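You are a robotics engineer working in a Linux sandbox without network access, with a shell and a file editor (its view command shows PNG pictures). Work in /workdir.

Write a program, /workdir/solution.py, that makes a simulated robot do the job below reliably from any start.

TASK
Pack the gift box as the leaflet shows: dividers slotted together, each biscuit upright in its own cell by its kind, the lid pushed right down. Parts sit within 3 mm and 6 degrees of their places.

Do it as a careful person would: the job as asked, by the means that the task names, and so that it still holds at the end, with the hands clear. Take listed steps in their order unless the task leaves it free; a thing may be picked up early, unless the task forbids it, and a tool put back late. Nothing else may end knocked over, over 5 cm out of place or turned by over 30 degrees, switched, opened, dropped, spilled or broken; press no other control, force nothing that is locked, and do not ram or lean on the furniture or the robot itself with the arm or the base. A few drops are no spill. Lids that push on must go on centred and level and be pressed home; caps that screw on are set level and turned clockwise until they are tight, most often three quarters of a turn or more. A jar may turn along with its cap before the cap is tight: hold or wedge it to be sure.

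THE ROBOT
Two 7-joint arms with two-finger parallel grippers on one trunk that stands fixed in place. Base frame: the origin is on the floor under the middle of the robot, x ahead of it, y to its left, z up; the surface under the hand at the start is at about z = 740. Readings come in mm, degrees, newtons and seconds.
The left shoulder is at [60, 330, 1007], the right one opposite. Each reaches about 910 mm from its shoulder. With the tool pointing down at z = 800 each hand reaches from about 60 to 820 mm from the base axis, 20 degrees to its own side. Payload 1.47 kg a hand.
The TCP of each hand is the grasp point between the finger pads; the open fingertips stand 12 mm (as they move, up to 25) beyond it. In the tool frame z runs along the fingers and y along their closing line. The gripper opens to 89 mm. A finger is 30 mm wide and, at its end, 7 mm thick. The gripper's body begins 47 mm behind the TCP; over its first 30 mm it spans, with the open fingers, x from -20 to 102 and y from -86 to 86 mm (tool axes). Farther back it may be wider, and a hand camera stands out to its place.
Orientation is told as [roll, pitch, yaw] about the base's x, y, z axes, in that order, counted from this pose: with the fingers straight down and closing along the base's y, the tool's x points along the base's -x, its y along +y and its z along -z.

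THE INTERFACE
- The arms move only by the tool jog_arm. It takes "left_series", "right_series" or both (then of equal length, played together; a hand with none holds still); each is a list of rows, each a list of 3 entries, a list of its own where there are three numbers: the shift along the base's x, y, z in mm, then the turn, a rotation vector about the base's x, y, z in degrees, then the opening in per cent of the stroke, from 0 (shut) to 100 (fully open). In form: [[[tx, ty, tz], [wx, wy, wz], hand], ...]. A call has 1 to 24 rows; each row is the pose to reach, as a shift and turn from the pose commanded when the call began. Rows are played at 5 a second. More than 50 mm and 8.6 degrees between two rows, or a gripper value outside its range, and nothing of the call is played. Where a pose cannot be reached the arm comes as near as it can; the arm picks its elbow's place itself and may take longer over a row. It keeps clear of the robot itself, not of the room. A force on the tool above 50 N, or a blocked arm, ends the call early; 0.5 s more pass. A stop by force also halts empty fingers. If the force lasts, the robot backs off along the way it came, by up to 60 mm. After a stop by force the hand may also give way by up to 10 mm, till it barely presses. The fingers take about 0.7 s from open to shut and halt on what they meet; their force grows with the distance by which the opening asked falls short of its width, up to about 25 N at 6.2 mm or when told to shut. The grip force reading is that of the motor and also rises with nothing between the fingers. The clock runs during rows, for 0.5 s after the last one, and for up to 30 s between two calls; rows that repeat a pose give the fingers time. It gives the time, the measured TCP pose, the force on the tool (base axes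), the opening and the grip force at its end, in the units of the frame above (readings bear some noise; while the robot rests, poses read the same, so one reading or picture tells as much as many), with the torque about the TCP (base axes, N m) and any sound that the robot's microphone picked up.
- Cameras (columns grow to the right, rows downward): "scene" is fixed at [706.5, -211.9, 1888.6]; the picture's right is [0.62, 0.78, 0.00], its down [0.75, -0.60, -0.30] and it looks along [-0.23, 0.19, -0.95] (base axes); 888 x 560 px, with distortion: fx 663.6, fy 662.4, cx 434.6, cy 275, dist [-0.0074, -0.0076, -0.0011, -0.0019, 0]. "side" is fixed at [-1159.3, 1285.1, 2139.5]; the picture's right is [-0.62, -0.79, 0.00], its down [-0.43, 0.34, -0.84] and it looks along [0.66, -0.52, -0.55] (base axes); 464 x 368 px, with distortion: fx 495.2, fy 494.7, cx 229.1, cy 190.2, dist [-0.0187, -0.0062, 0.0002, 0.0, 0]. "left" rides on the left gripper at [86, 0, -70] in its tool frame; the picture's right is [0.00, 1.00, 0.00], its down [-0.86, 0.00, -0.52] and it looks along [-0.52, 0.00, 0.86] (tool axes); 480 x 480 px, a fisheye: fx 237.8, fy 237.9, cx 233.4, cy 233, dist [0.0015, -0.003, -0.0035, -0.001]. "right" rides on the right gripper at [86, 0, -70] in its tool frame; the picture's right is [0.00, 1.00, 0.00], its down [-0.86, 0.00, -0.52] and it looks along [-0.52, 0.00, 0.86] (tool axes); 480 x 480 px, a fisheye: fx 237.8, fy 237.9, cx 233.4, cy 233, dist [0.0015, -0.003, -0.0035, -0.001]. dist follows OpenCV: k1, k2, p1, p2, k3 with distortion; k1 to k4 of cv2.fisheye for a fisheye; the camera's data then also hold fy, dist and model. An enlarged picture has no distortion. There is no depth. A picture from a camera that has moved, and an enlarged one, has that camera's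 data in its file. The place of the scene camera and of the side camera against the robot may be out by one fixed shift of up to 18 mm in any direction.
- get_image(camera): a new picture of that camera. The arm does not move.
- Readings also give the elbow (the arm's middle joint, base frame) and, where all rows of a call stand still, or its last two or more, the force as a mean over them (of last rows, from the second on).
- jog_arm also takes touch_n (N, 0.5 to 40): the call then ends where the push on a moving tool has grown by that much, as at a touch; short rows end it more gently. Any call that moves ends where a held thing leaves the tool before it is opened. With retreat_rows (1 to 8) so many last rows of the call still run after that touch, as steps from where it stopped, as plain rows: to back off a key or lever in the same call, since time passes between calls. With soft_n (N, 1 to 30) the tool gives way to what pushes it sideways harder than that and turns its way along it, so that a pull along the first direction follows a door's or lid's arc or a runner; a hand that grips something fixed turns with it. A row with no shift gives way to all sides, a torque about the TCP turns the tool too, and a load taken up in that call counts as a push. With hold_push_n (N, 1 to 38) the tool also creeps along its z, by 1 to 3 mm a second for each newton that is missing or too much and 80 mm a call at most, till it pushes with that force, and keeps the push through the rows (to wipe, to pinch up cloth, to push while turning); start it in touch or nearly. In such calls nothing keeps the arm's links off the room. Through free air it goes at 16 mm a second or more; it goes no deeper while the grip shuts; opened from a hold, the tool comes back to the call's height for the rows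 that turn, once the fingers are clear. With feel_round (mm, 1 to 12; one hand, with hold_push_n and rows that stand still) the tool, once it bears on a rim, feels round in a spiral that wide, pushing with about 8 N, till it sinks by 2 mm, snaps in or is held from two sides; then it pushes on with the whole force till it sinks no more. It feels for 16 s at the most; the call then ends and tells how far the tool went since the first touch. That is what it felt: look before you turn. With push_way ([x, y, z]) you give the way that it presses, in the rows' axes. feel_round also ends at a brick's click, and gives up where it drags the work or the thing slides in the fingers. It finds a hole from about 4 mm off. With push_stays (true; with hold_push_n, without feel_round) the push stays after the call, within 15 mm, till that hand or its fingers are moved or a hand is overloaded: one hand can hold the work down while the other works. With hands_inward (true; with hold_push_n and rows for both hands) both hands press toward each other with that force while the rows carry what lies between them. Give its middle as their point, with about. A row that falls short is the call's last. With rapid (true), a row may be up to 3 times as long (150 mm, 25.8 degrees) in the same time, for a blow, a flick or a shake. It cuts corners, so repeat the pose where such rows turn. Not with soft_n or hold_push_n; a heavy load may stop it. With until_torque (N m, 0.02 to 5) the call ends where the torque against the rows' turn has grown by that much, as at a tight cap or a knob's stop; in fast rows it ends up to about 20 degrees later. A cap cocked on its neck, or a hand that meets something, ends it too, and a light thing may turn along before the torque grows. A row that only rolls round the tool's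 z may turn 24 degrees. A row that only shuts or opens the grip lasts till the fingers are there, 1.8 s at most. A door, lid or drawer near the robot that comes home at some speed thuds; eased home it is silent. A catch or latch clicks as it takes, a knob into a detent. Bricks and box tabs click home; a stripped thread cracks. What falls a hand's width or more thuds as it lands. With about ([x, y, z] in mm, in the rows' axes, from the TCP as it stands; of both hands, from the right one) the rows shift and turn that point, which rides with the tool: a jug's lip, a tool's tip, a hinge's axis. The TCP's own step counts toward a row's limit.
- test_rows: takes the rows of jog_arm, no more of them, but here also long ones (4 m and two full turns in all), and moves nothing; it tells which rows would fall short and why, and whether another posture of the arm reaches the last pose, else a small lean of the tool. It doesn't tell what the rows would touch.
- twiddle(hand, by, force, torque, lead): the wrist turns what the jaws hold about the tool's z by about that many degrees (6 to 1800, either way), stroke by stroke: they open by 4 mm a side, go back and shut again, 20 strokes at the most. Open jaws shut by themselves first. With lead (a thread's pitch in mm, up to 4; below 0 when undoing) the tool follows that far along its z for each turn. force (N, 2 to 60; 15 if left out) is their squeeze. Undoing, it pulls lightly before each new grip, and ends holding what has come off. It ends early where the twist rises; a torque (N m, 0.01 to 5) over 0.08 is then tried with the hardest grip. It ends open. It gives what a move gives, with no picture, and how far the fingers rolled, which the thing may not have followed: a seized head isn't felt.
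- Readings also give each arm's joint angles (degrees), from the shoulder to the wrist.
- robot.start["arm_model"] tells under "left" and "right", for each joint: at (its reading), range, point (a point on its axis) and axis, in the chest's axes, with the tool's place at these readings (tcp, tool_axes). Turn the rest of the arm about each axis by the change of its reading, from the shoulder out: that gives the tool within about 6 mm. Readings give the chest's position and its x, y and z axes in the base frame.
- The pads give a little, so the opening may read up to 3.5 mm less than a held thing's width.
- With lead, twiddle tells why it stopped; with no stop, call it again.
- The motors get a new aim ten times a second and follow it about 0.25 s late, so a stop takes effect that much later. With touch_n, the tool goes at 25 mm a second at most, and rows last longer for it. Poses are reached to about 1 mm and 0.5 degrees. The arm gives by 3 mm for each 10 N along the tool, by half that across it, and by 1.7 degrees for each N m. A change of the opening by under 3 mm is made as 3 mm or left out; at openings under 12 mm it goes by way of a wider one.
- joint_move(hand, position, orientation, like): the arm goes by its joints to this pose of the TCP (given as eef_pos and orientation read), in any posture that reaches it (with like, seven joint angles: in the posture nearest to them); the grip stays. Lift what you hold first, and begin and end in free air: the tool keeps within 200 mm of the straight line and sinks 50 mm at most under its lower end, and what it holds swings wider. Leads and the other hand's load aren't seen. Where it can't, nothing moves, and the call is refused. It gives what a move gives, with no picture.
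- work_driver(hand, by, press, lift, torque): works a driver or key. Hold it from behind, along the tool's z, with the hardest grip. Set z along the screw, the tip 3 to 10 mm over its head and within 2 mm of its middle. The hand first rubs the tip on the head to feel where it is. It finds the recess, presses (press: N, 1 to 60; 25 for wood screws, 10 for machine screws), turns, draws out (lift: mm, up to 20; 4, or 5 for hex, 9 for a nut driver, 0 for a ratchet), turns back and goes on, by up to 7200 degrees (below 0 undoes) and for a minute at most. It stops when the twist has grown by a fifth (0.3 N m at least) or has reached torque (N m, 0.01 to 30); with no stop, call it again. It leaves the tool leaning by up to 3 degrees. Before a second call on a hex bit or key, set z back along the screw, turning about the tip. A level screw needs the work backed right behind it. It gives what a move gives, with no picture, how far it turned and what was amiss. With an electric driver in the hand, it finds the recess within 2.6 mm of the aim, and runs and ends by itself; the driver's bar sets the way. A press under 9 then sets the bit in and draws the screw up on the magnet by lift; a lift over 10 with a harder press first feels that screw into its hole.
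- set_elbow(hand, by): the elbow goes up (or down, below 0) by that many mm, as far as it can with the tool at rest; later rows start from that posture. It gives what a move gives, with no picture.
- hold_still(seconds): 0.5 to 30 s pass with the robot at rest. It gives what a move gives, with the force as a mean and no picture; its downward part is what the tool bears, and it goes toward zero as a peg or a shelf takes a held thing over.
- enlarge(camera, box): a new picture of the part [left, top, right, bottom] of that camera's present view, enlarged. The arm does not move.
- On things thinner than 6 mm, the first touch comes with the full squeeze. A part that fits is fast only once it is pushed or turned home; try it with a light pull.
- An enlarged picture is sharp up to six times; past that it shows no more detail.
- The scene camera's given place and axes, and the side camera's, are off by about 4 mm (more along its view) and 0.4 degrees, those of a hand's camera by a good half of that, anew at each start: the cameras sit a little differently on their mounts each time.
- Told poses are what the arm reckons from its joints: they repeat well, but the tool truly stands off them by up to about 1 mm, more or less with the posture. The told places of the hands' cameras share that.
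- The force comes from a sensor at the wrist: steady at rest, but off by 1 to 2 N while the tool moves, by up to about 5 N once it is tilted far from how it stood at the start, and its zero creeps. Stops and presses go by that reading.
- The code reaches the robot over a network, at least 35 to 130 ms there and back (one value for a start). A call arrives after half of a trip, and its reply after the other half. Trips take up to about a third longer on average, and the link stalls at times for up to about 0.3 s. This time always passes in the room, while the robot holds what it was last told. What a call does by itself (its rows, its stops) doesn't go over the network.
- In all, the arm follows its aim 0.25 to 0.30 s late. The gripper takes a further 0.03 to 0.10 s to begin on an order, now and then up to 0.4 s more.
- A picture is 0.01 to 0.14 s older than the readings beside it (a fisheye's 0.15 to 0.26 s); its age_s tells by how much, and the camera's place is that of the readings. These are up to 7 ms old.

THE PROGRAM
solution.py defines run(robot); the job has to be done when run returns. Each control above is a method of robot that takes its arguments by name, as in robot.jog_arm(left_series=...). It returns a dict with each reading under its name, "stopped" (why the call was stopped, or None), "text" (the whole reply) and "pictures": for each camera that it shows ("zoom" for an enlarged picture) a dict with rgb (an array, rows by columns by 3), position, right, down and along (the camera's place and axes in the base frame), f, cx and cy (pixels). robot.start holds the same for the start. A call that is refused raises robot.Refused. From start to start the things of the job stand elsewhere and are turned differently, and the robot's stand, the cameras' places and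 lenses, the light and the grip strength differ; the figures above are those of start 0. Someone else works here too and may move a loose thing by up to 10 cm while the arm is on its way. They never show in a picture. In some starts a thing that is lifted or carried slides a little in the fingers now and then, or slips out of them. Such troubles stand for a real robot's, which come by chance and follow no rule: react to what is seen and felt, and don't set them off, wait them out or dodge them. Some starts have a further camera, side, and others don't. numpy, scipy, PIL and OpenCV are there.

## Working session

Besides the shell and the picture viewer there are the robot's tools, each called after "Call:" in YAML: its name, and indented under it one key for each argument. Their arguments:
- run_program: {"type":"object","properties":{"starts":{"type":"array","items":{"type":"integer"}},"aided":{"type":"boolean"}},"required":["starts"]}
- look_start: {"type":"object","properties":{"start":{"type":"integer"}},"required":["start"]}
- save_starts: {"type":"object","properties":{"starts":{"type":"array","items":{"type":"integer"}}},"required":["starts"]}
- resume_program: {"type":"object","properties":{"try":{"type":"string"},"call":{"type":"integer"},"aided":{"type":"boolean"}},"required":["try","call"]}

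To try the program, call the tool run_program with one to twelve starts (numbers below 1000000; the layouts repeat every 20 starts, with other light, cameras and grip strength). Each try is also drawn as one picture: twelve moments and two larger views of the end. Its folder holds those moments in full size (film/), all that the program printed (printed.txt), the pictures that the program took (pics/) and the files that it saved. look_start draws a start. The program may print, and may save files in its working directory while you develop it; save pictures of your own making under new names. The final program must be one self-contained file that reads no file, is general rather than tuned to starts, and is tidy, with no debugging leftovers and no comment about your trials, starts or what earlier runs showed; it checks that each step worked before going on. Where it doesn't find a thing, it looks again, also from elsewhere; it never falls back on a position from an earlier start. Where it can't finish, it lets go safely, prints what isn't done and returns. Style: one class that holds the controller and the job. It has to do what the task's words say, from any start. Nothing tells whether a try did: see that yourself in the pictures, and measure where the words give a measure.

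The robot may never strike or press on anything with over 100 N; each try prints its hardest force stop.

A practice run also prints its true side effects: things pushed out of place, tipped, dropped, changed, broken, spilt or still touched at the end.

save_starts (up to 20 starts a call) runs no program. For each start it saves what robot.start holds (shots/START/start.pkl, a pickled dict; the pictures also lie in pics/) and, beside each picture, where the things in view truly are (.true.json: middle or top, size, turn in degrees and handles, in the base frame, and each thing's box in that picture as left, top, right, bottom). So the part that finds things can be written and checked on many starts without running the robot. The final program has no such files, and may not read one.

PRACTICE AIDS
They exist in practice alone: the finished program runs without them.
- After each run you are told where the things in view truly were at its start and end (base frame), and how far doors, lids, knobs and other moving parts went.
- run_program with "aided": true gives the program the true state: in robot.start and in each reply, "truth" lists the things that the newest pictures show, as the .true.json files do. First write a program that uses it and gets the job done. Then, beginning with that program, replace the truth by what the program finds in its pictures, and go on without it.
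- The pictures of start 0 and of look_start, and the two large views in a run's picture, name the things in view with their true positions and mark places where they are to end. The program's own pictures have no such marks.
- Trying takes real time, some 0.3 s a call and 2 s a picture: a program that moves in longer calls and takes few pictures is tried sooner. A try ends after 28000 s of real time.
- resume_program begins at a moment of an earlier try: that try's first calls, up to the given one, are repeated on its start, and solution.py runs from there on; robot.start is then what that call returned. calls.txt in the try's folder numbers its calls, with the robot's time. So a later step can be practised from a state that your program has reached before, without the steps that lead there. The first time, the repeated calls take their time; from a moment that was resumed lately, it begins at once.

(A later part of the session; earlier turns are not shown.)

View /workdir/v/m.png

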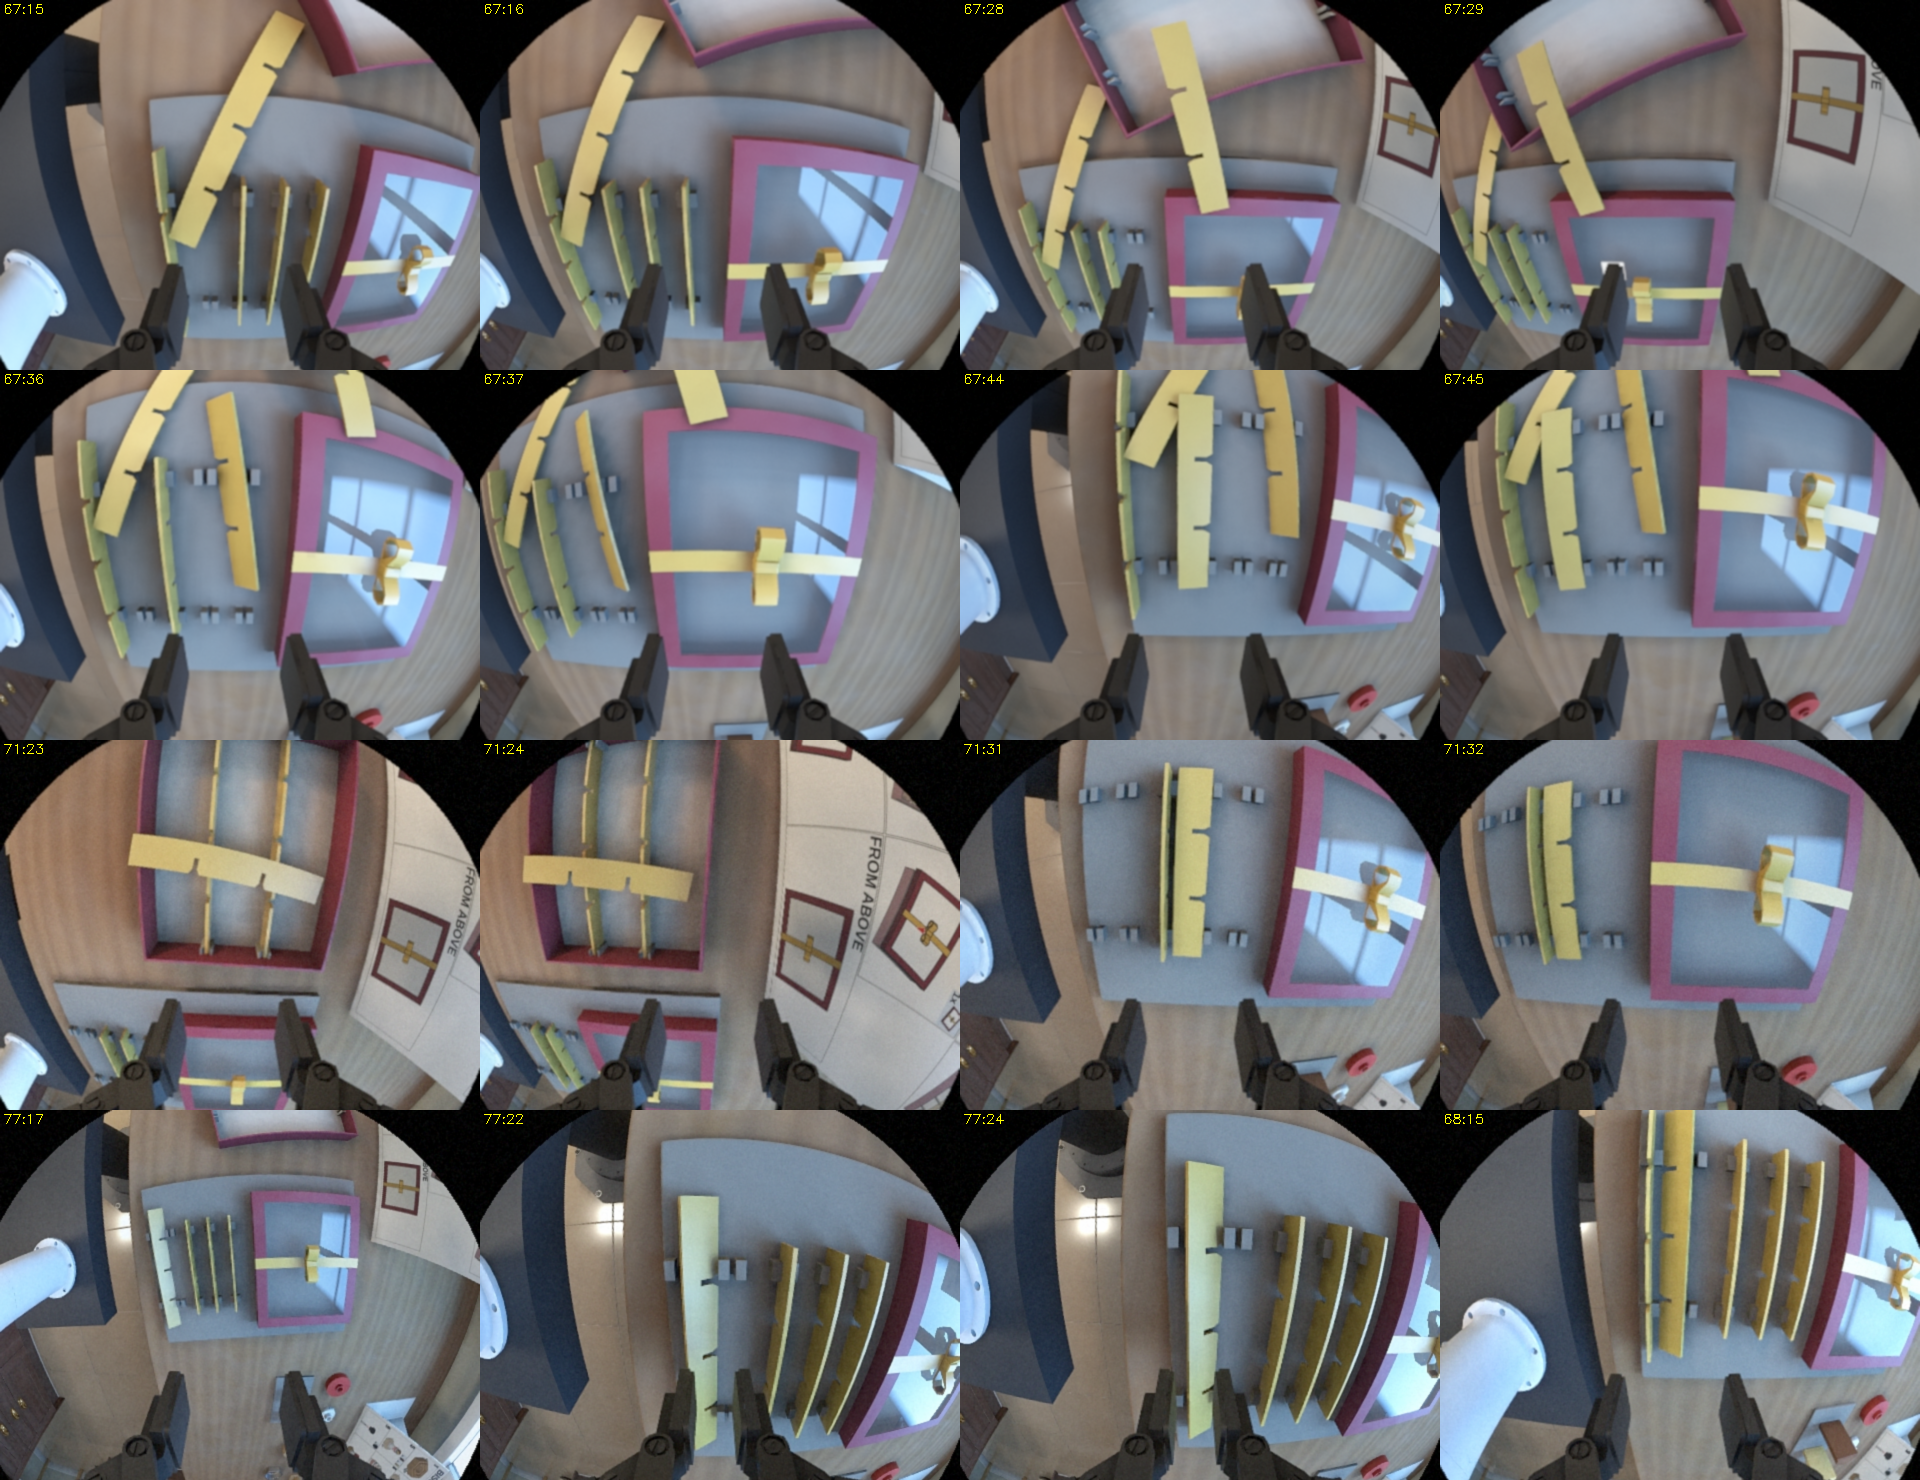

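```bash
cd /workdir; ls; ls src dev; wc -l src/*; cat dev/build.sh; cat src/a_geometry.py src/b_pictures.py
```

```text
__pycache__
dev
pics
runs
shots
solution.py
src
start0
v
dev:
ba_box.py
ba_lid.py
base.py
base2.py
build.sh
collect_tail.py
held.py
lab.py
mont.py
mounts.pkl
moved.py
pk.py
placed.py
rect.py
s1.py
s2.py
st53.py
t1.py
t2.py
t3.py
t4.py
t5.py
t6.py
t7.py
t8.py
tail.py
vis0.py
x_drops.py
x_grip.py
x_noop.py
x_nudge.py

src:
a_geometry.py
b_pictures.py
c_shapes.py
d_biscuits.py
g_packer.py
  144 src/a_geometry.py
   72 src/b_pictures.py
  247 src/c_shapes.py
  120 src/d_biscuits.py
  597 src/g_packer.py
 1180 total
#!/bin/bash
# build.sh final | dev [extra file]
cd /workdir
if [ "$1" = final ]; then cat src/[a-z]_*.py > solution.py; else cat src/[a-z]_*.py dev/tail.py $2 > solution.py; fi
python3 -m py_compile solution.py && wc -l solution.py
"""Packs the biscuit gift box: dividers, biscuits, lid. Lengths are in mm, angles in degrees."""
from contextlib import suppress
from itertools import chain
from types import SimpleNamespace

import cv2
import numpy as np
from scipy.optimize import least_squares
from scipy.spatial.transform import Rotation

# The robot.
SIDE = {'left': 1, 'right': -1}
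OTHER = {'left': 'right', 'right': 'left'}
STROKE = 88.8
TOOL_DOWN = np.diag([-1.0, 1.0, -1.0])
CAMERA_PLACE = (86, 0, -70)
CAMERA_AXES = np.column_stack([[0, 1, 0], [-0.8561, 0, -0.5168], [-0.5168, 0, 0.8561]])
UP = np.array([0.0, 0.0, 1.0])

# The work.
TABLE = 740.0
TRAY = TABLE + 10
BOX = np.array([106.0, 80.5, 42.0])  # half length, half width, height
WALL = 3.0
FLOOR = TABLE + 4
RIM = TABLE + BOX[2]
LID = np.array([110.3, 84.8, 23.0])
WINDOW = np.array([93.15, 67.65])
DIVIDER_HEIGHT = 24.0
DIVIDER_THICKNESS = 2.6
LONG, SHORT = 204.0, 153.0
BISCUIT_HALF_HEIGHT = 16.0
LEAFLET, LEAFLET_LEAN = (425, 300), 28

# The leaflet, in its order and in the box's frame. Dividers: length, x, y, turn.
DIVIDERS = [(LONG, 0, 25.5, 0), (LONG, 0, -25.5, 0),
            (SHORT, 0, 0, 90), (SHORT, 51, 0, 90), (SHORT, -51, 0, 90)]
CELLS = {'chocolate': [(76.5, 51), (76.5, -51), (-76.5, 51), (-76.5, -51)],
         'vanilla': [(76.5, 0), (-76.5, 0), (25.5, 51), (-25.5, -51)],
         'pistachio': [(-25.5, 51), (25.5, -51), (25.5, 0), (-25.5, 0)]}


# ---------------------------------------------------------------- geometry

def pose(place=(0, 0, 0), axes=np.eye(3)):
    result = np.eye(4)
    result[:3, :3], result[:3, 3] = axes, place
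    return result


def twist(x=0, y=0, z=0, about_x=0, about_y=0, about_z=0):
    """A shift and a turn (rotation vector) as a pose."""
    return pose((x, y, z), Rotation.from_rotvec([about_x, about_y, about_z], degrees=True).as_matrix())


def level(x, y, z, yaw=0):
    return twist(x, y, z, 0, 0, yaw)


def downward(x, y, z, yaw):
    """The pose of a tool that points straight down."""
    return level(x, y, z, yaw) @ pose(axes=TOOL_DOWN)


def inverse(frame):
    return pose(-frame[:3, :3].T @ frame[:3, 3], frame[:3, :3].T)


def apply(frame, points):
    return np.asarray(points, float) @ frame[:3, :3].T + frame[:3, 3]


def raised(frame, by):
    return level(0, 0, by) @ frame


def unit(vectors):
    vectors = np.asarray(vectors, float)
    return vectors / (np.linalg.norm(vectors, axis=-1, keepdims=True) + 1e-12)


def wrap(angle, period=360):
    return (angle + period / 2) % period - period / 2


def heading(frame):
    """How far a frame is turned about the vertical, its tilt aside."""
    _, _, z, w = Rotation.from_matrix(frame[:3, :3]).as_quat()
    return wrap(2 * np.degrees(np.arctan2(z, w)))


def tool_yaw(tool):
    return heading(tool @ pose(axes=TOOL_DOWN))


def standing_on(place, axis):
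    """A frame at a place whose z is this axis."""
    across = unit(np.cross(axis, (1, 0.01, 0.1)))
    return pose(place, np.column_stack([np.cross(across, axis), across, axis]))


def turn_between(start, end):
    return Rotation.from_matrix(end[:3, :3] @ start[:3, :3].T).as_rotvec(degrees=True)


def angle_between(a, b):
    return np.degrees(np.arccos(np.clip(unit(a) @ unit(b), -1, 1)))


def near(a, b, distance, angle):
    return np.linalg.norm(a[:3, 3] - b[:3, 3]) < distance and np.linalg.norm(turn_between(a, b)) < angle


def apart(a, b):
    """The distance between two points, seen from above."""
    return np.hypot(a[0] - b[0], a[1] - b[1])


def azimuth(hand, place):
    return np.degrees(np.arctan2(place[1] - 330 * SIDE[hand], place[0] - 60))


def wrist_angle(hand, tool):
    """The last joint's angle when the tool points downward and the elbow is up."""
    return wrap(SIDE[hand] * (180 + tool_yaw(tool) - azimuth(hand, tool[:3, 3])))


def overreach(hand, tool):
    """By how much a pose lies beyond the arm's easy reach."""
    x, y, z = apply(inverse(tool), (60, 330 * SIDE[hand], 1007))
    return max(np.hypot(np.hypot(x, y) - 76, z + 247) - 632, 0)


def sweep(hand, start, goal, wrist_now, step):
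    """Poses on the straight way to a goal; they spin the way that keeps the wrist off its stop."""
    wrist = wrist_angle(hand, goal) - wrist_now
    swing = azimuth(hand, goal[:3, 3]) - azimuth(hand, start[:3, 3]) + SIDE[hand] * wrist
    spin = swing + wrap(tool_yaw(goal) - tool_yaw(start) - swing)
    spun = level(0, 0, 0, spin) @ start
    lean = spun[:3, :3].T @ turn_between(spun, goal)
    shift = goal[:3, 3] - start[:3, 3]
    count = int(max(np.linalg.norm(shift) / step, (abs(spin) + np.linalg.norm(lean)) / 8.3)) + 1
    return [pose(start[:3, 3] + shift * share, (level(0, 0, 0, spin * share) @ start @ twist(0, 0, 0, *lean * share))[:3, :3])
            for share in np.arange(1, count + 1) / count]


# ---------------------------------------------------------------- pictures

def fingertip(opening):
    """How far the fingertips stand beyond the TCP."""
    return np.interp(opening, [0, 22, 42, 53, 67, 89], [24.4, 25.1, 23.8, 22.4, 19.4, 12.2])


def make_view(picture, tool, opening, mount):
    """A hand camera's picture with its geometry; mount corrects the camera's told pose."""
    axes = Rotation.from_matrix(np.column_stack([picture['right'], picture['down'], picture['along']]))
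    told = pose(picture['position'], axes.as_matrix())
    view = SimpleNamespace(told=told, camera=told @ mount, tool=tool, opening=opening,
                           rgb=cv2.GaussianBlur(picture['rgb'].astype(np.float32), (0, 0), 0.6),
                           focal=np.array([picture['f'], picture['fy']]),
                           centre=np.array([picture['cx'], picture['cy']]), lens=picture['dist'])
    view.eye = view.camera[:3, 3]
    free = np.zeros(view.rgb.shape[:2], np.uint8)
    cv2.circle(free, tuple(np.int32(view.centre)), 250, 1, -1)
    free[int(view.centre[1]) + 130:] = 0
    tip, half = fingertip(opening), opening / 2
    for side in (1, -1):
        for part in (((tip, 8), (tip - 38, 13)), ((tip - 36, 22), (-47, max(22, 58 - half)))):
            corners = [(x, side * (half + y), z) for x in (-15, 16) for z, thick in part for y in (0, thick)]
            cv2.fillConvexPoly(free, cv2.convexHull(np.int32(project(view, apply(tool, corners)) + 0.5)), 0)
    view.free = free.astype(np.float32)
    return view


def lens_factor(view, angle):
    return np.polyval([*view.lens[::-1], 1], angle ** 2)


def project(view, points):
    local = apply(inverse(view.camera), points)
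    radius = np.linalg.norm(local[..., :2], axis=-1) + 1e-9
    angle = np.minimum(np.arctan2(radius, local[..., 2]), 1.35)
    return local[..., :2] * (angle * lens_factor(view, angle) / radius)[..., None] * view.focal + view.centre


def sight(view, pixels):
    """The unit rays through these pixels, in the base frame."""
    flat = (pixels - view.centre) / view.focal
    angle = bent = np.linalg.norm(flat, axis=-1) + 1e-12
    for _ in range(4):
        angle = bent / lens_factor(view, angle)
    local = np.concatenate([flat * (np.sin(angle) / bent)[..., None], np.cos(angle)[..., None]], -1)
    return local @ view.camera[:3, :3].T


def sample(image, pixels):
    pixels = np.asarray(pixels, np.float32)
    values = cv2.remap(image, pixels.reshape(-1, pixels.shape[-2], 2), None, cv2.INTER_LINEAR)
    return values.reshape(pixels.shape[:-1] + image.shape[2:])


def colours(rgb):
    """Brightness, warmth (blue to red) and tint (green to magenta), all as logarithms.

    Shade and the light's colour move the first two, but hardly the tint."""
    red, green, blue = np.moveaxis(np.log(rgb + 6), -1, 0)
    return np.stack([(red + green + blue) / 3, red - blue, red + blue - 2 * green], -1)


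def plan(view, height, middle, reach, grain):
    """The picture laid out on a level plane: its points, their colours and which are seen."""
    steps = np.arange(-reach, reach + grain / 2, grain)
    x, y = np.meshgrid(middle[0] + steps, middle[1] + steps)
    points = np.dstack([x, y, np.full_like(x, height)])
    pixels = project(view, points)
    return points, colours(sample(view.rgb, pixels)), sample(view.free, pixels) > 0.99
```

```bash
cd /workdir; cat src/c_shapes.py src/d_biscuits.py
```

```text
# ---------------------------------------------------------------- box, lid, dividers, leaflet

def shape(half_length, half_width, profile, tint):
    """An oblong thing; profile lists its side's corners as (inset, height), tint is +1 for magenta, -1 for yellow."""
    return SimpleNamespace(half=(half_length, half_width), profile=profile, tint=tint)


BOX_SHAPE = shape(*BOX[:2], [(0, 0), (0, BOX[2] - 1.7), (1, BOX[2])], 1)
LID_SHAPE = shape(*LID[:2], [(0, 0), (0, LID[2])], 1)


def divider_shape(length, standing=True):
    width, height = (DIVIDER_THICKNESS, DIVIDER_HEIGHT)[::1 if standing else -1]
    return shape(length / 2, width / 2, [(0, 0), (0, height)], -1)


def outline(form, eye):
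    """Points on a shape's silhouette, each with the way along it and the way out, in the shape's frame."""
    points, along, outward = [], [], []
    for axis in (0, 1):
        out, way = np.eye(3)[axis], np.eye(3)[1 - axis]
        reach = max(form.half[1 - axis] - 7, 0.4)
        for sign in (1, -1):
            inset, height = max(form.profile,
                                key=lambda p: (form.half[axis] - p[0] - sign * eye[axis]) / (eye[2] - p[1]))
            for step in np.linspace(-reach, reach, max(int(reach / 1.5), 5)):
                points.append(sign * out * (form.half[axis] - inset) + way * step + UP * height)
                along.append(way)
                outward.append(sign * out)
    return np.array(points), np.array(along), np.array(outward)


def trace(view, form, frame, reach):
    """Seeks the step in tint within reach pixels of each point of a shape's silhouette."""
    points, along, outward = outline(form, apply(inverse(frame), view.eye))
    pixels = project(view, apply(frame, points))
    tangent = unit(project(view, apply(frame, points + along)) - pixels)
    normal = tangent[:, ::-1] * [-1, 1]
    normal *= np.sign(np.sum((project(view, apply(frame, points + outward)) - pixels) * normal, 1))[:, None]
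    steps = np.arange(-reach - 2, reach + 2.01, 0.25)
    lines = pixels[:, None] + normal[:, None] * steps[:, None]
    rgb = np.mean([sample(view.rgb, lines + tangent[:, None] * side) for side in (-0.6, 0, 0.6)], 0)
    tint = np.maximum(form.tint * colours(rgb)[..., 2], -0.12)
    ink = form.tint * rgb @ [1, -2, 1]
    steps, drop, slope = steps[8:-8], tint[:, 2:-14] - tint[:, 14:-2], ink[:, 5:-11] - ink[:, 11:-5]
    coarse = np.argmax(drop * (1 - 0.4 * (steps / reach) ** 2), 1)
    fine = np.argmax(np.where(np.abs(steps - steps[coarse, None]) <= 1.5, slope, 0), 1).clip(2, len(steps) - 3)
    index = np.arange(len(points))
    before, peak, after = (slope[index, fine + k] for k in (-2, 0, 2))
    offset = steps[fine] + 0.5 * np.clip(0.5 * (before - after) / np.minimum(before - 2 * peak + after, -1e-6), -1, 1)
    seen = np.min([sample(view.free, pixels + normal * k) for k in (-2, 0, 2.5)], 0) > 0.5
    found = seen & (drop[index, coarse] > (0.25 if form.tint > 0 else 0.12)) & (peak >= np.maximum(before, after))
    return SimpleNamespace(points=points[found], along=along[found], outward=outward[found], seen=outward[seen],
                           rays=sight(view, pixels + normal * offset[:, None])[found] @ view.camera[:3, :3])


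def misfit(edges, camera, frame):
    """By how many pixels the traced edges miss the shape."""
    local = inverse(camera) @ frame
    planes = unit(np.cross(apply(local, edges.points), edges.along @ local[:3, :3].T))
    return 238 * np.sum(planes * edges.rays, 1)


def tamed(errors):
    """Errors in pixels, shrunk where they are large, so that stray edges count for little."""
    return 0.5 * np.arcsinh(errors / 0.5)


def side_shares(traces, errors):
    """For each side (+x, -x, +y, -y) of a fitted shape: how many points are in sight and how many fit."""
    sides = np.array([[1, 0, 0], [-1, 0, 0], [0, 1, 0], [0, -1, 0]]).T
    seen = np.vstack([t.seen for t in traces])
    fitting = np.vstack([t.outward for t in traces])[np.abs(errors) < tamed(1.2)]
    return np.sum(seen @ sides > 0.5, 0), np.sum(fitting @ sides > 0.5, 0)


def fit_shape(views, form, frame, spread, reaches=(8, 4, 2)):
    """Fits a shape to its edges. spread tells how far it may be off in each of its own six freedoms.

    Returns its frame, or None where the pictures don't bear it out."""
    spread = np.array(spread, float)
    free = np.flatnonzero(spread)
    change = np.zeros(6)

    def errors(values):
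        change[free] = values
        moved = frame @ twist(*change)
        return np.concatenate([tamed(misfit(t, v.camera, moved)) for t, v in zip(traces, views)] + [values / spread[free]])

    for reach in reaches:
        traces = [trace(view, form, frame @ twist(*change), reach) for view in views]
        result = least_squares(errors, change[free])
        change[free] = result.x
    seen, fitting = side_shares(traces, result.fun[:-len(free)])
    ends_missing = spread[0] and fitting[:2].sum() < max(2, 0.3 * seen[:2].sum())
    if ends_missing or fitting.sum() < 0.4 * seen.sum() or fitting[2:].sum() < 15:
        return None
    return frame @ twist(*change)


def fit_mount(views, box):
    """Finds how the camera sits on the hand from views of the box; returns that, the box and the misfit."""
    values = np.zeros(9)

    def unpack(x):
        return twist(*x[:6]), box @ level(x[6], x[7], 0, x[8])

    def errors(x):
        mount, frame = unpack(x)
        return np.concatenate([misfit(t, v.told @ mount, frame) for t, v in zip(traces, views)]
                              + [x[:3] / 2, x[3:6] / 0.1])

    for reach in (9, 4, 2):
        mount, frame = unpack(values)
        for view in views:
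            view.camera = view.told @ mount
        traces = [trace(view, BOX_SHAPE, frame, reach) for view in views]
        values = least_squares(errors, values, loss='soft_l1', f_scale=0.3).x
    mount, frame = unpack(values)
    share = min(np.sum(np.abs(misfit(t, v.told @ mount, frame)) < 1) / max(len(t.seen), 1) for t, v in zip(traces, views))
    return mount, frame, share


def ramp(values, low, high):
    return np.clip((values - low) / (high - low), 0, 1)


def seek_frame(view, lid):
    """Finds the box, or the lid, which looks like it but has a ribbon, anywhere in a view."""
    form, base = (LID_SHAPE, TRAY) if lid else (BOX_SHAPE, TABLE)
    top, band, grain = form.profile[-1][1], 16 if lid else 4, 3
    magenta = 0
    for height, weight in ((top - 1, 0.6), (top - 6 if lid else 8, 0.4)):
        points, colour, seen = plan(view, base + height, view.eye, 450, grain)
        magenta = magenta + weight * np.where(seen, ramp(colour[..., 2], 0.15, 0.5), 0.4)
    x, y = np.meshgrid(*[np.arange(-48, 49) * grain] * 2)
    candidates = []
    for yaw in range(0, 180, 3):
        local = apply(level(0, 0, 0, -yaw), np.dstack([x, y, 0 * x]))
        ring = np.abs(np.max(np.abs(local[..., :2]) - form.half, -1) + band / 2) < band / 2
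        score = cv2.matchTemplate(np.float32(magenta), np.float32(ring / ring.sum()), cv2.TM_CCORR)
        for _ in range(2):
            _, best, _, (column, row) = cv2.minMaxLoc(score)
            candidates.append((best, *points[row + 48, column + 48, :2], yaw))
            cv2.circle(score, (column, row), 40, 0, -1)
    tried = []
    for best, x, y, yaw in sorted(candidates, reverse=True):
        if best < 0.55 or len(tried) == 5:
            break
        if any(apart((x, y), other) < 12 and abs(wrap(yaw - other[2], 180)) < 5 for other in tried):
            continue
        tried.append((x, y, yaw))
        frame = fit_shape([view], form, level(x, y, base, yaw), (20, 20, 10, 3 * lid, 3 * lid, 10))
        if frame is not None and ribboned(view, form, frame) == lid and (lid or abs(frame[2, 3] - TABLE) < 7):
            return frame
    return None


def ribboned(view, form, frame):
    """Whether a ribbon crosses the long sides near their middle."""
    spots = [(x, side * (form.half[1] - 2), form.profile[-1][1]) for side in (1, -1) for x in range(-30, 31, 2)]
    pixels = project(view, apply(frame, spots))
    return bool(np.sum((colours(sample(view.rgb, pixels))[:, 2] < 0) & (sample(view.free, pixels) > 0.5)) >= 4)


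def within(frame, half, points, margin=0):
    """Which points lie over an oblong."""
    return np.all(np.abs(apply(inverse(frame), points)[..., :2]) < np.add(half[:2], margin), -1)


def blobs(mask, points, least):
    """The points of each patch of a plan that has at least so many of them."""
    count, labels, stats, _ = cv2.connectedComponentsWithStats(np.uint8(mask))
    return [points[labels == k] for k in range(1, count) if stats[k, cv2.CC_STAT_AREA] >= least]


def seek_strips(view, height):
    """Yellow strips as long as a divider: their length, their width and their frame at that height."""
    points, colour, seen = plan(view, height, view.eye, 330, 1.5)
    strips = []
    for patch in blobs(seen & (colour[..., 2] < -0.14), points, 150):
        (x, y), (length, width), yaw = cv2.minAreaRect(np.float32(patch[:, :2]))
        if width > length:
            length, width, yaw = width, length, yaw + 90
        for kind in (LONG, SHORT):
            if abs(length / kind - 1) < 0.13 and width < 36:
                strips.append((kind, width, level(x, y, height, yaw)))
    return strips


def seek_leaflet(views, box):
    """Points all over the leaflet, which leans back from the longest near edge of the largest white patch."""
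    paper = False
    for view in views:
        points, colour, seen = plan(view, TABLE + 1, box[:3, 3], 560, 3)
        wood = np.median(colour[seen & within(box, BOX, points, 60) & ~within(box, BOX, points, 20)], 0)
        white = colour[..., 0] - wood[0] - 0.6 * (colour[..., 1] - wood[1])
        paper = paper | (seen & (white > 0.55) & (np.abs(colour[..., 2]) < 0.2))
    paper &= ~within(box, BOX, points, 3) & (points[..., 0] > box[0, 3])
    paper = cv2.morphologyEx(np.uint8(paper), cv2.MORPH_OPEN, np.ones((3, 3)))
    patches = blobs(cv2.morphologyEx(paper, cv2.MORPH_CLOSE, np.ones((3, 3))), points, 1500)
    if not patches:
        return None
    hull = cv2.approxPolyDP(cv2.convexHull(np.float32(max(patches, key=len)[:, :2])), 7, True)[:, 0]
    start, end = max(zip(hull, np.roll(hull, -1, 0)), key=lambda edge: edge[0][1] - edge[1][1])
    left_end = level(*start, TABLE, np.degrees(np.arctan2(*(start - end))) * -1)
    across, up = np.meshgrid(np.arange(0, LEAFLET[0] + 1, 12), np.arange(0, LEAFLET[1] + 1, 12))
    lean = np.radians(LEAFLET_LEAN)
    return apply(left_end, np.dstack([up * np.sin(lean), -across, up * np.cos(lean)])).reshape(-1, 3)


def covers(points, eye, place):
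    """Whether a sheet, given by points all over it, stands in the line of sight to a place."""
    ray = unit(place - eye)
    return np.linalg.norm(np.cross(points - eye, ray), axis=1).min(initial=1000) < 10


def hide_lid(view, lid):
    """Takes what a lid's frame and ribbon cover out of a view; its window stays."""
    rows, columns = np.indices(view.free.shape)
    rays = sight(view, np.dstack([columns, rows])) @ lid[:3, :3]
    eye = apply(inverse(lid), view.eye)
    top, bottom = (np.abs(eye + rays * (height - eye[2]) / np.minimum(rays[..., 2:], -1e-3))[..., :2]
                   for height in (LID[2], 0))
    window = np.all(top < WINDOW - 2, -1) & (top[..., 0] > 11) & np.all(bottom < LID[:2] - 6, -1)
    beside = np.any(top > LID[:2] + 2, -1) & np.any(bottom > LID[:2] + 2, -1)
    view.free *= window | beside


def rim_points(frame, half, heights):
    """Points round an oblong at these heights."""
    points = [(a, b) for a in np.linspace(-1, 1, 27) for b in (-1, 1)]
    points += [point[::-1] for point in points]
    return apply(frame, [(a * half[0], b * half[1], z) for a, b in points for z in heights])


def clearance(tool, opening, points):
    """The gap between a hand and the nearest of these points."""
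    local = apply(inverse(tool), points)
    local[:, 1] = np.abs(local[:, 1])
    tip, half = fingertip(opening), opening / 2
    blocks = np.array([[(-15, half - 10, tip - 45), (15, half + 12, tip)], [(-20, 0, -47), (20, half + 28, tip - 38)],
                       [(-40, 0, -130), (108, 62, -47)], [(-55, 0, -330), (55, 55, -130)]])
    gaps = np.maximum(blocks[:, 0] - local[:, None], local[:, None] - blocks[:, 1])
    return np.linalg.norm(np.maximum(gaps, 0), axis=-1).min(initial=1000)


# ---------------------------------------------------------------- biscuits

# A biscuit as rings (radius, height over its middle): the iced top and the paper cup.
ICING = np.array([(19.4, -1.2), (19.5, 4.5), (18.2, 8.2), (14.8, 12.2), (8, 15.2), (0, 16)])
CUP = np.array([(17, -16), (20.6, -1.5)])
AROUND = np.column_stack([f(np.linspace(0, 2 * np.pi, 32, endpoint=False)) for f in (np.cos, np.sin)])
SKIN = np.array([(*way * radius, height) for radius, height in (*ICING, *CUP) for way in AROUND[::2]])
CONTRAST = np.array([2.0, 2.5, 3.5])  # the weights of brightness, warmth and tint
PATCH, PATCH_GRAIN = 60, 0.5


def likeness(colour, kind):
    """How well colours suit a kind's icing, the icing of any kind (None) or the paper 'cup', from 0 to 1."""
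    warmth, tint = colour[..., 1], colour[..., 2]
    if kind is None:
        return np.max([likeness(colour, other) for other in CELLS], 0)
    if kind == 'cup':
        return ramp(warmth, 0.5, 0.25) * ramp(np.abs(tint), 0.25, 0.12) * ramp(colour[..., 0], 3.6, 4.2)
    if kind == 'pistachio':
        return ramp(tint, -0.4, -0.65)
    if kind == 'vanilla':
        return ramp(tint, -0.06, -0.16) * ramp(tint, -0.7, -0.55)
    return ramp(tint, 0.04, 0.12) * ramp(tint, 0.55, 0.4) * ramp(warmth, 0, 0.25)


def seek_biscuits(view, height=TRAY + 18):
    """Round patches of a biscuit's size and colour: (kind, place); the kind is None where only the cup shows."""
    grain = 2
    points, colour, seen = plan(view, height, view.eye, 420, grain)
    smooth, inside = (cv2.GaussianBlur(colour, (0, 0), size / grain) for size in (2, 6))
    rings = [np.roll(smooth, tuple(np.int32(way * 28 / grain)), (0, 1)) for way in AROUND[::2]]
    contrasts = np.sort([np.linalg.norm((inside - ring) * CONTRAST, axis=-1).clip(0, 1.5) for ring in rings], 0)
    score = cv2.GaussianBlur(np.float32(contrasts[:8].mean(0)), (0, 0), 2)
    darker = np.median([ring[..., 0] for ring in rings], 0) - inside[..., 0]
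    whole = cv2.erode(np.uint8(seen), cv2.getStructuringElement(cv2.MORPH_ELLIPSE, (19, 19)), borderValue=0) > 0
    found = []
    for row, column in np.argwhere((score > 0.45) & (score == cv2.dilate(score, np.ones((17, 17)))) & whole):
        core = smooth[row - 5:row + 6, column - 5:column + 6]
        likes = {kind: likeness(core, kind).mean() for kind in CELLS}
        likes[None] = likeness(core, 'cup').mean() * (darker[row, column] < -0.25)
        likes['chocolate'] *= darker[row, column] > -0.35
        kind = max(likes, key=likes.get)
        if likes[kind] > 0.4:
            found.append((kind, points[row, column]))
    return found


def face_on(view, place, kind):
    """The part of a view round a place, as if seen face on."""
    toward = unit(view.eye - place)
    across = unit(np.cross(toward, view.camera[:3, 1]))
    frame = pose(place, np.column_stack([across, np.cross(toward, across), toward]))
    x, y = np.meshgrid(*[np.arange(-PATCH, PATCH, PATCH_GRAIN)] * 2)
    pixels = project(view, apply(frame, np.dstack([x, y, 0 * x])))
    colour = colours(cv2.GaussianBlur(sample(view.rgb, pixels), (0, 0), 0.8))
    smooth = cv2.GaussianBlur(colour, (0, 0), 1.5)
    return SimpleNamespace(frame=frame, distance=np.linalg.norm(view.eye - place), free=sample(view.free, pixels),
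                           colour=np.float32(colour * CONTRAST),
                           likes=[np.float32(likeness(smooth, part)) for part in (kind, 'cup')])


def silhouette(patch, rings, places, axes):
    """The outline of a stack of rings in a patch, for many poses at once: poses by directions by 2."""
    places, axes = apply(inverse(patch.frame), places), axes @ patch.frame[:3, :3]
    ways = np.column_stack([AROUND, np.zeros(len(AROUND))])
    radial = unit(ways - (axes @ ways.T)[..., None] * axes[:, None])
    points = (places[:, None, None] + rings[:, 1:] * axes[:, None, None] + rings[:, :1] * radial[:, :, None])
    flat = points[..., :2] * patch.distance / (patch.distance - points[..., 2:])
    outermost = np.argmax(np.einsum('pkri,ki->pkr', flat, AROUND), -1)
    return np.take_along_axis(flat, outermost[..., None, None], 2)[:, :, 0]


def evidence(patch, places, axes):
    """How well a patch bears out each of many poses of a biscuit; about 1 for a true one."""
    def read(image, points):
        return sample(image, (points + PATCH) / PATCH_GRAIN)

    outlines = [silhouette(patch, rings, places, axes) for rings in (ICING, CUP)]
    facing = axes @ patch.frame[:3, 2]
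    total = 0
    for own, other, like, in_front in zip(outlines, outlines[::-1], patch.likes, (facing > 0, facing <= 0)):
        beyond = np.max(own @ AROUND.T - np.sum(other * AROUND, -1)[:, None], -1)
        shown = np.where(in_front[:, None], 1, ramp(beyond, 0.5, 2.5)) * read(patch.free, own)
        step = np.linalg.norm(read(patch.colour, own - AROUND * 1.1) - read(patch.colour, own + AROUND * 1.1), axis=-1)
        inner, outer = read(like, own - AROUND * 3.5), read(like, own + AROUND * 3.5)
        worth = np.tanh(step) * (0.4 + 0.6 * inner) + 0.25 * (inner - outer) - 0.25
        total = total + np.mean(shown * worth, 1) * np.where(in_front, 1, 0.6)
    return total


def fit_biscuit(views, kind, place, axis, spread, sway, rounds=10):
    """Searches round a pose; spread (3 by 3) scales the random shifts, sway the random turns of the axis."""
    patches = [face_on(view, place, kind) for view in views]
    random = np.random.default_rng(0)
    middle = np.concatenate([place, axis])
    scatter = np.block([[np.asarray(spread), np.zeros((3, 3))], [np.zeros((3, 3)), np.radians(sway) * np.eye(3)]])
    steps = random.standard_normal((300, 6)) @ scatter
    for _ in range(rounds):
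        tries = middle + steps
        tries[:, 3:] = unit(tries[:, 3:])
        scores = np.mean([evidence(patch, tries[:, :3], tries[:, 3:]) for patch in patches], 0)
        best = tries[np.argsort(-scores)[:20]]
        steps = random.standard_normal((150, 20)) @ (best - (middle + best.mean(0)) / 2) / np.sqrt(20)
        middle = best.mean(0)
    return SimpleNamespace(kind=kind, place=middle[:3], axis=unit(middle[3:]), score=scores.max())


def size_up_biscuit(views, rough):
    """The pose of a biscuit from close views: flat on its base or its top, tilted or on its side. None if it's gone."""
    kind = rough.kind
    flat = fit_biscuit(views, kind, rough.place, rough.axis, np.diag([4, 4, 7]), 0)
    free = fit_biscuit(views, kind, flat.place, flat.axis, np.eye(3) * 2, 15, 14)
    if free.score < 0.5:
        starts = [-flat.axis] + [np.append(way, 0) for way in AROUND[::4]]
        free = max([free] + [fit_biscuit(views, kind, flat.place, axis, np.eye(3) * 4, 15, 14) for axis in starts],
                   key=lambda biscuit: biscuit.score)
    best = free if angle_between(free.axis, flat.axis) > 10 and free.score > flat.score + 0.04 else flat
    return best if best.score > 0.35 else None
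```

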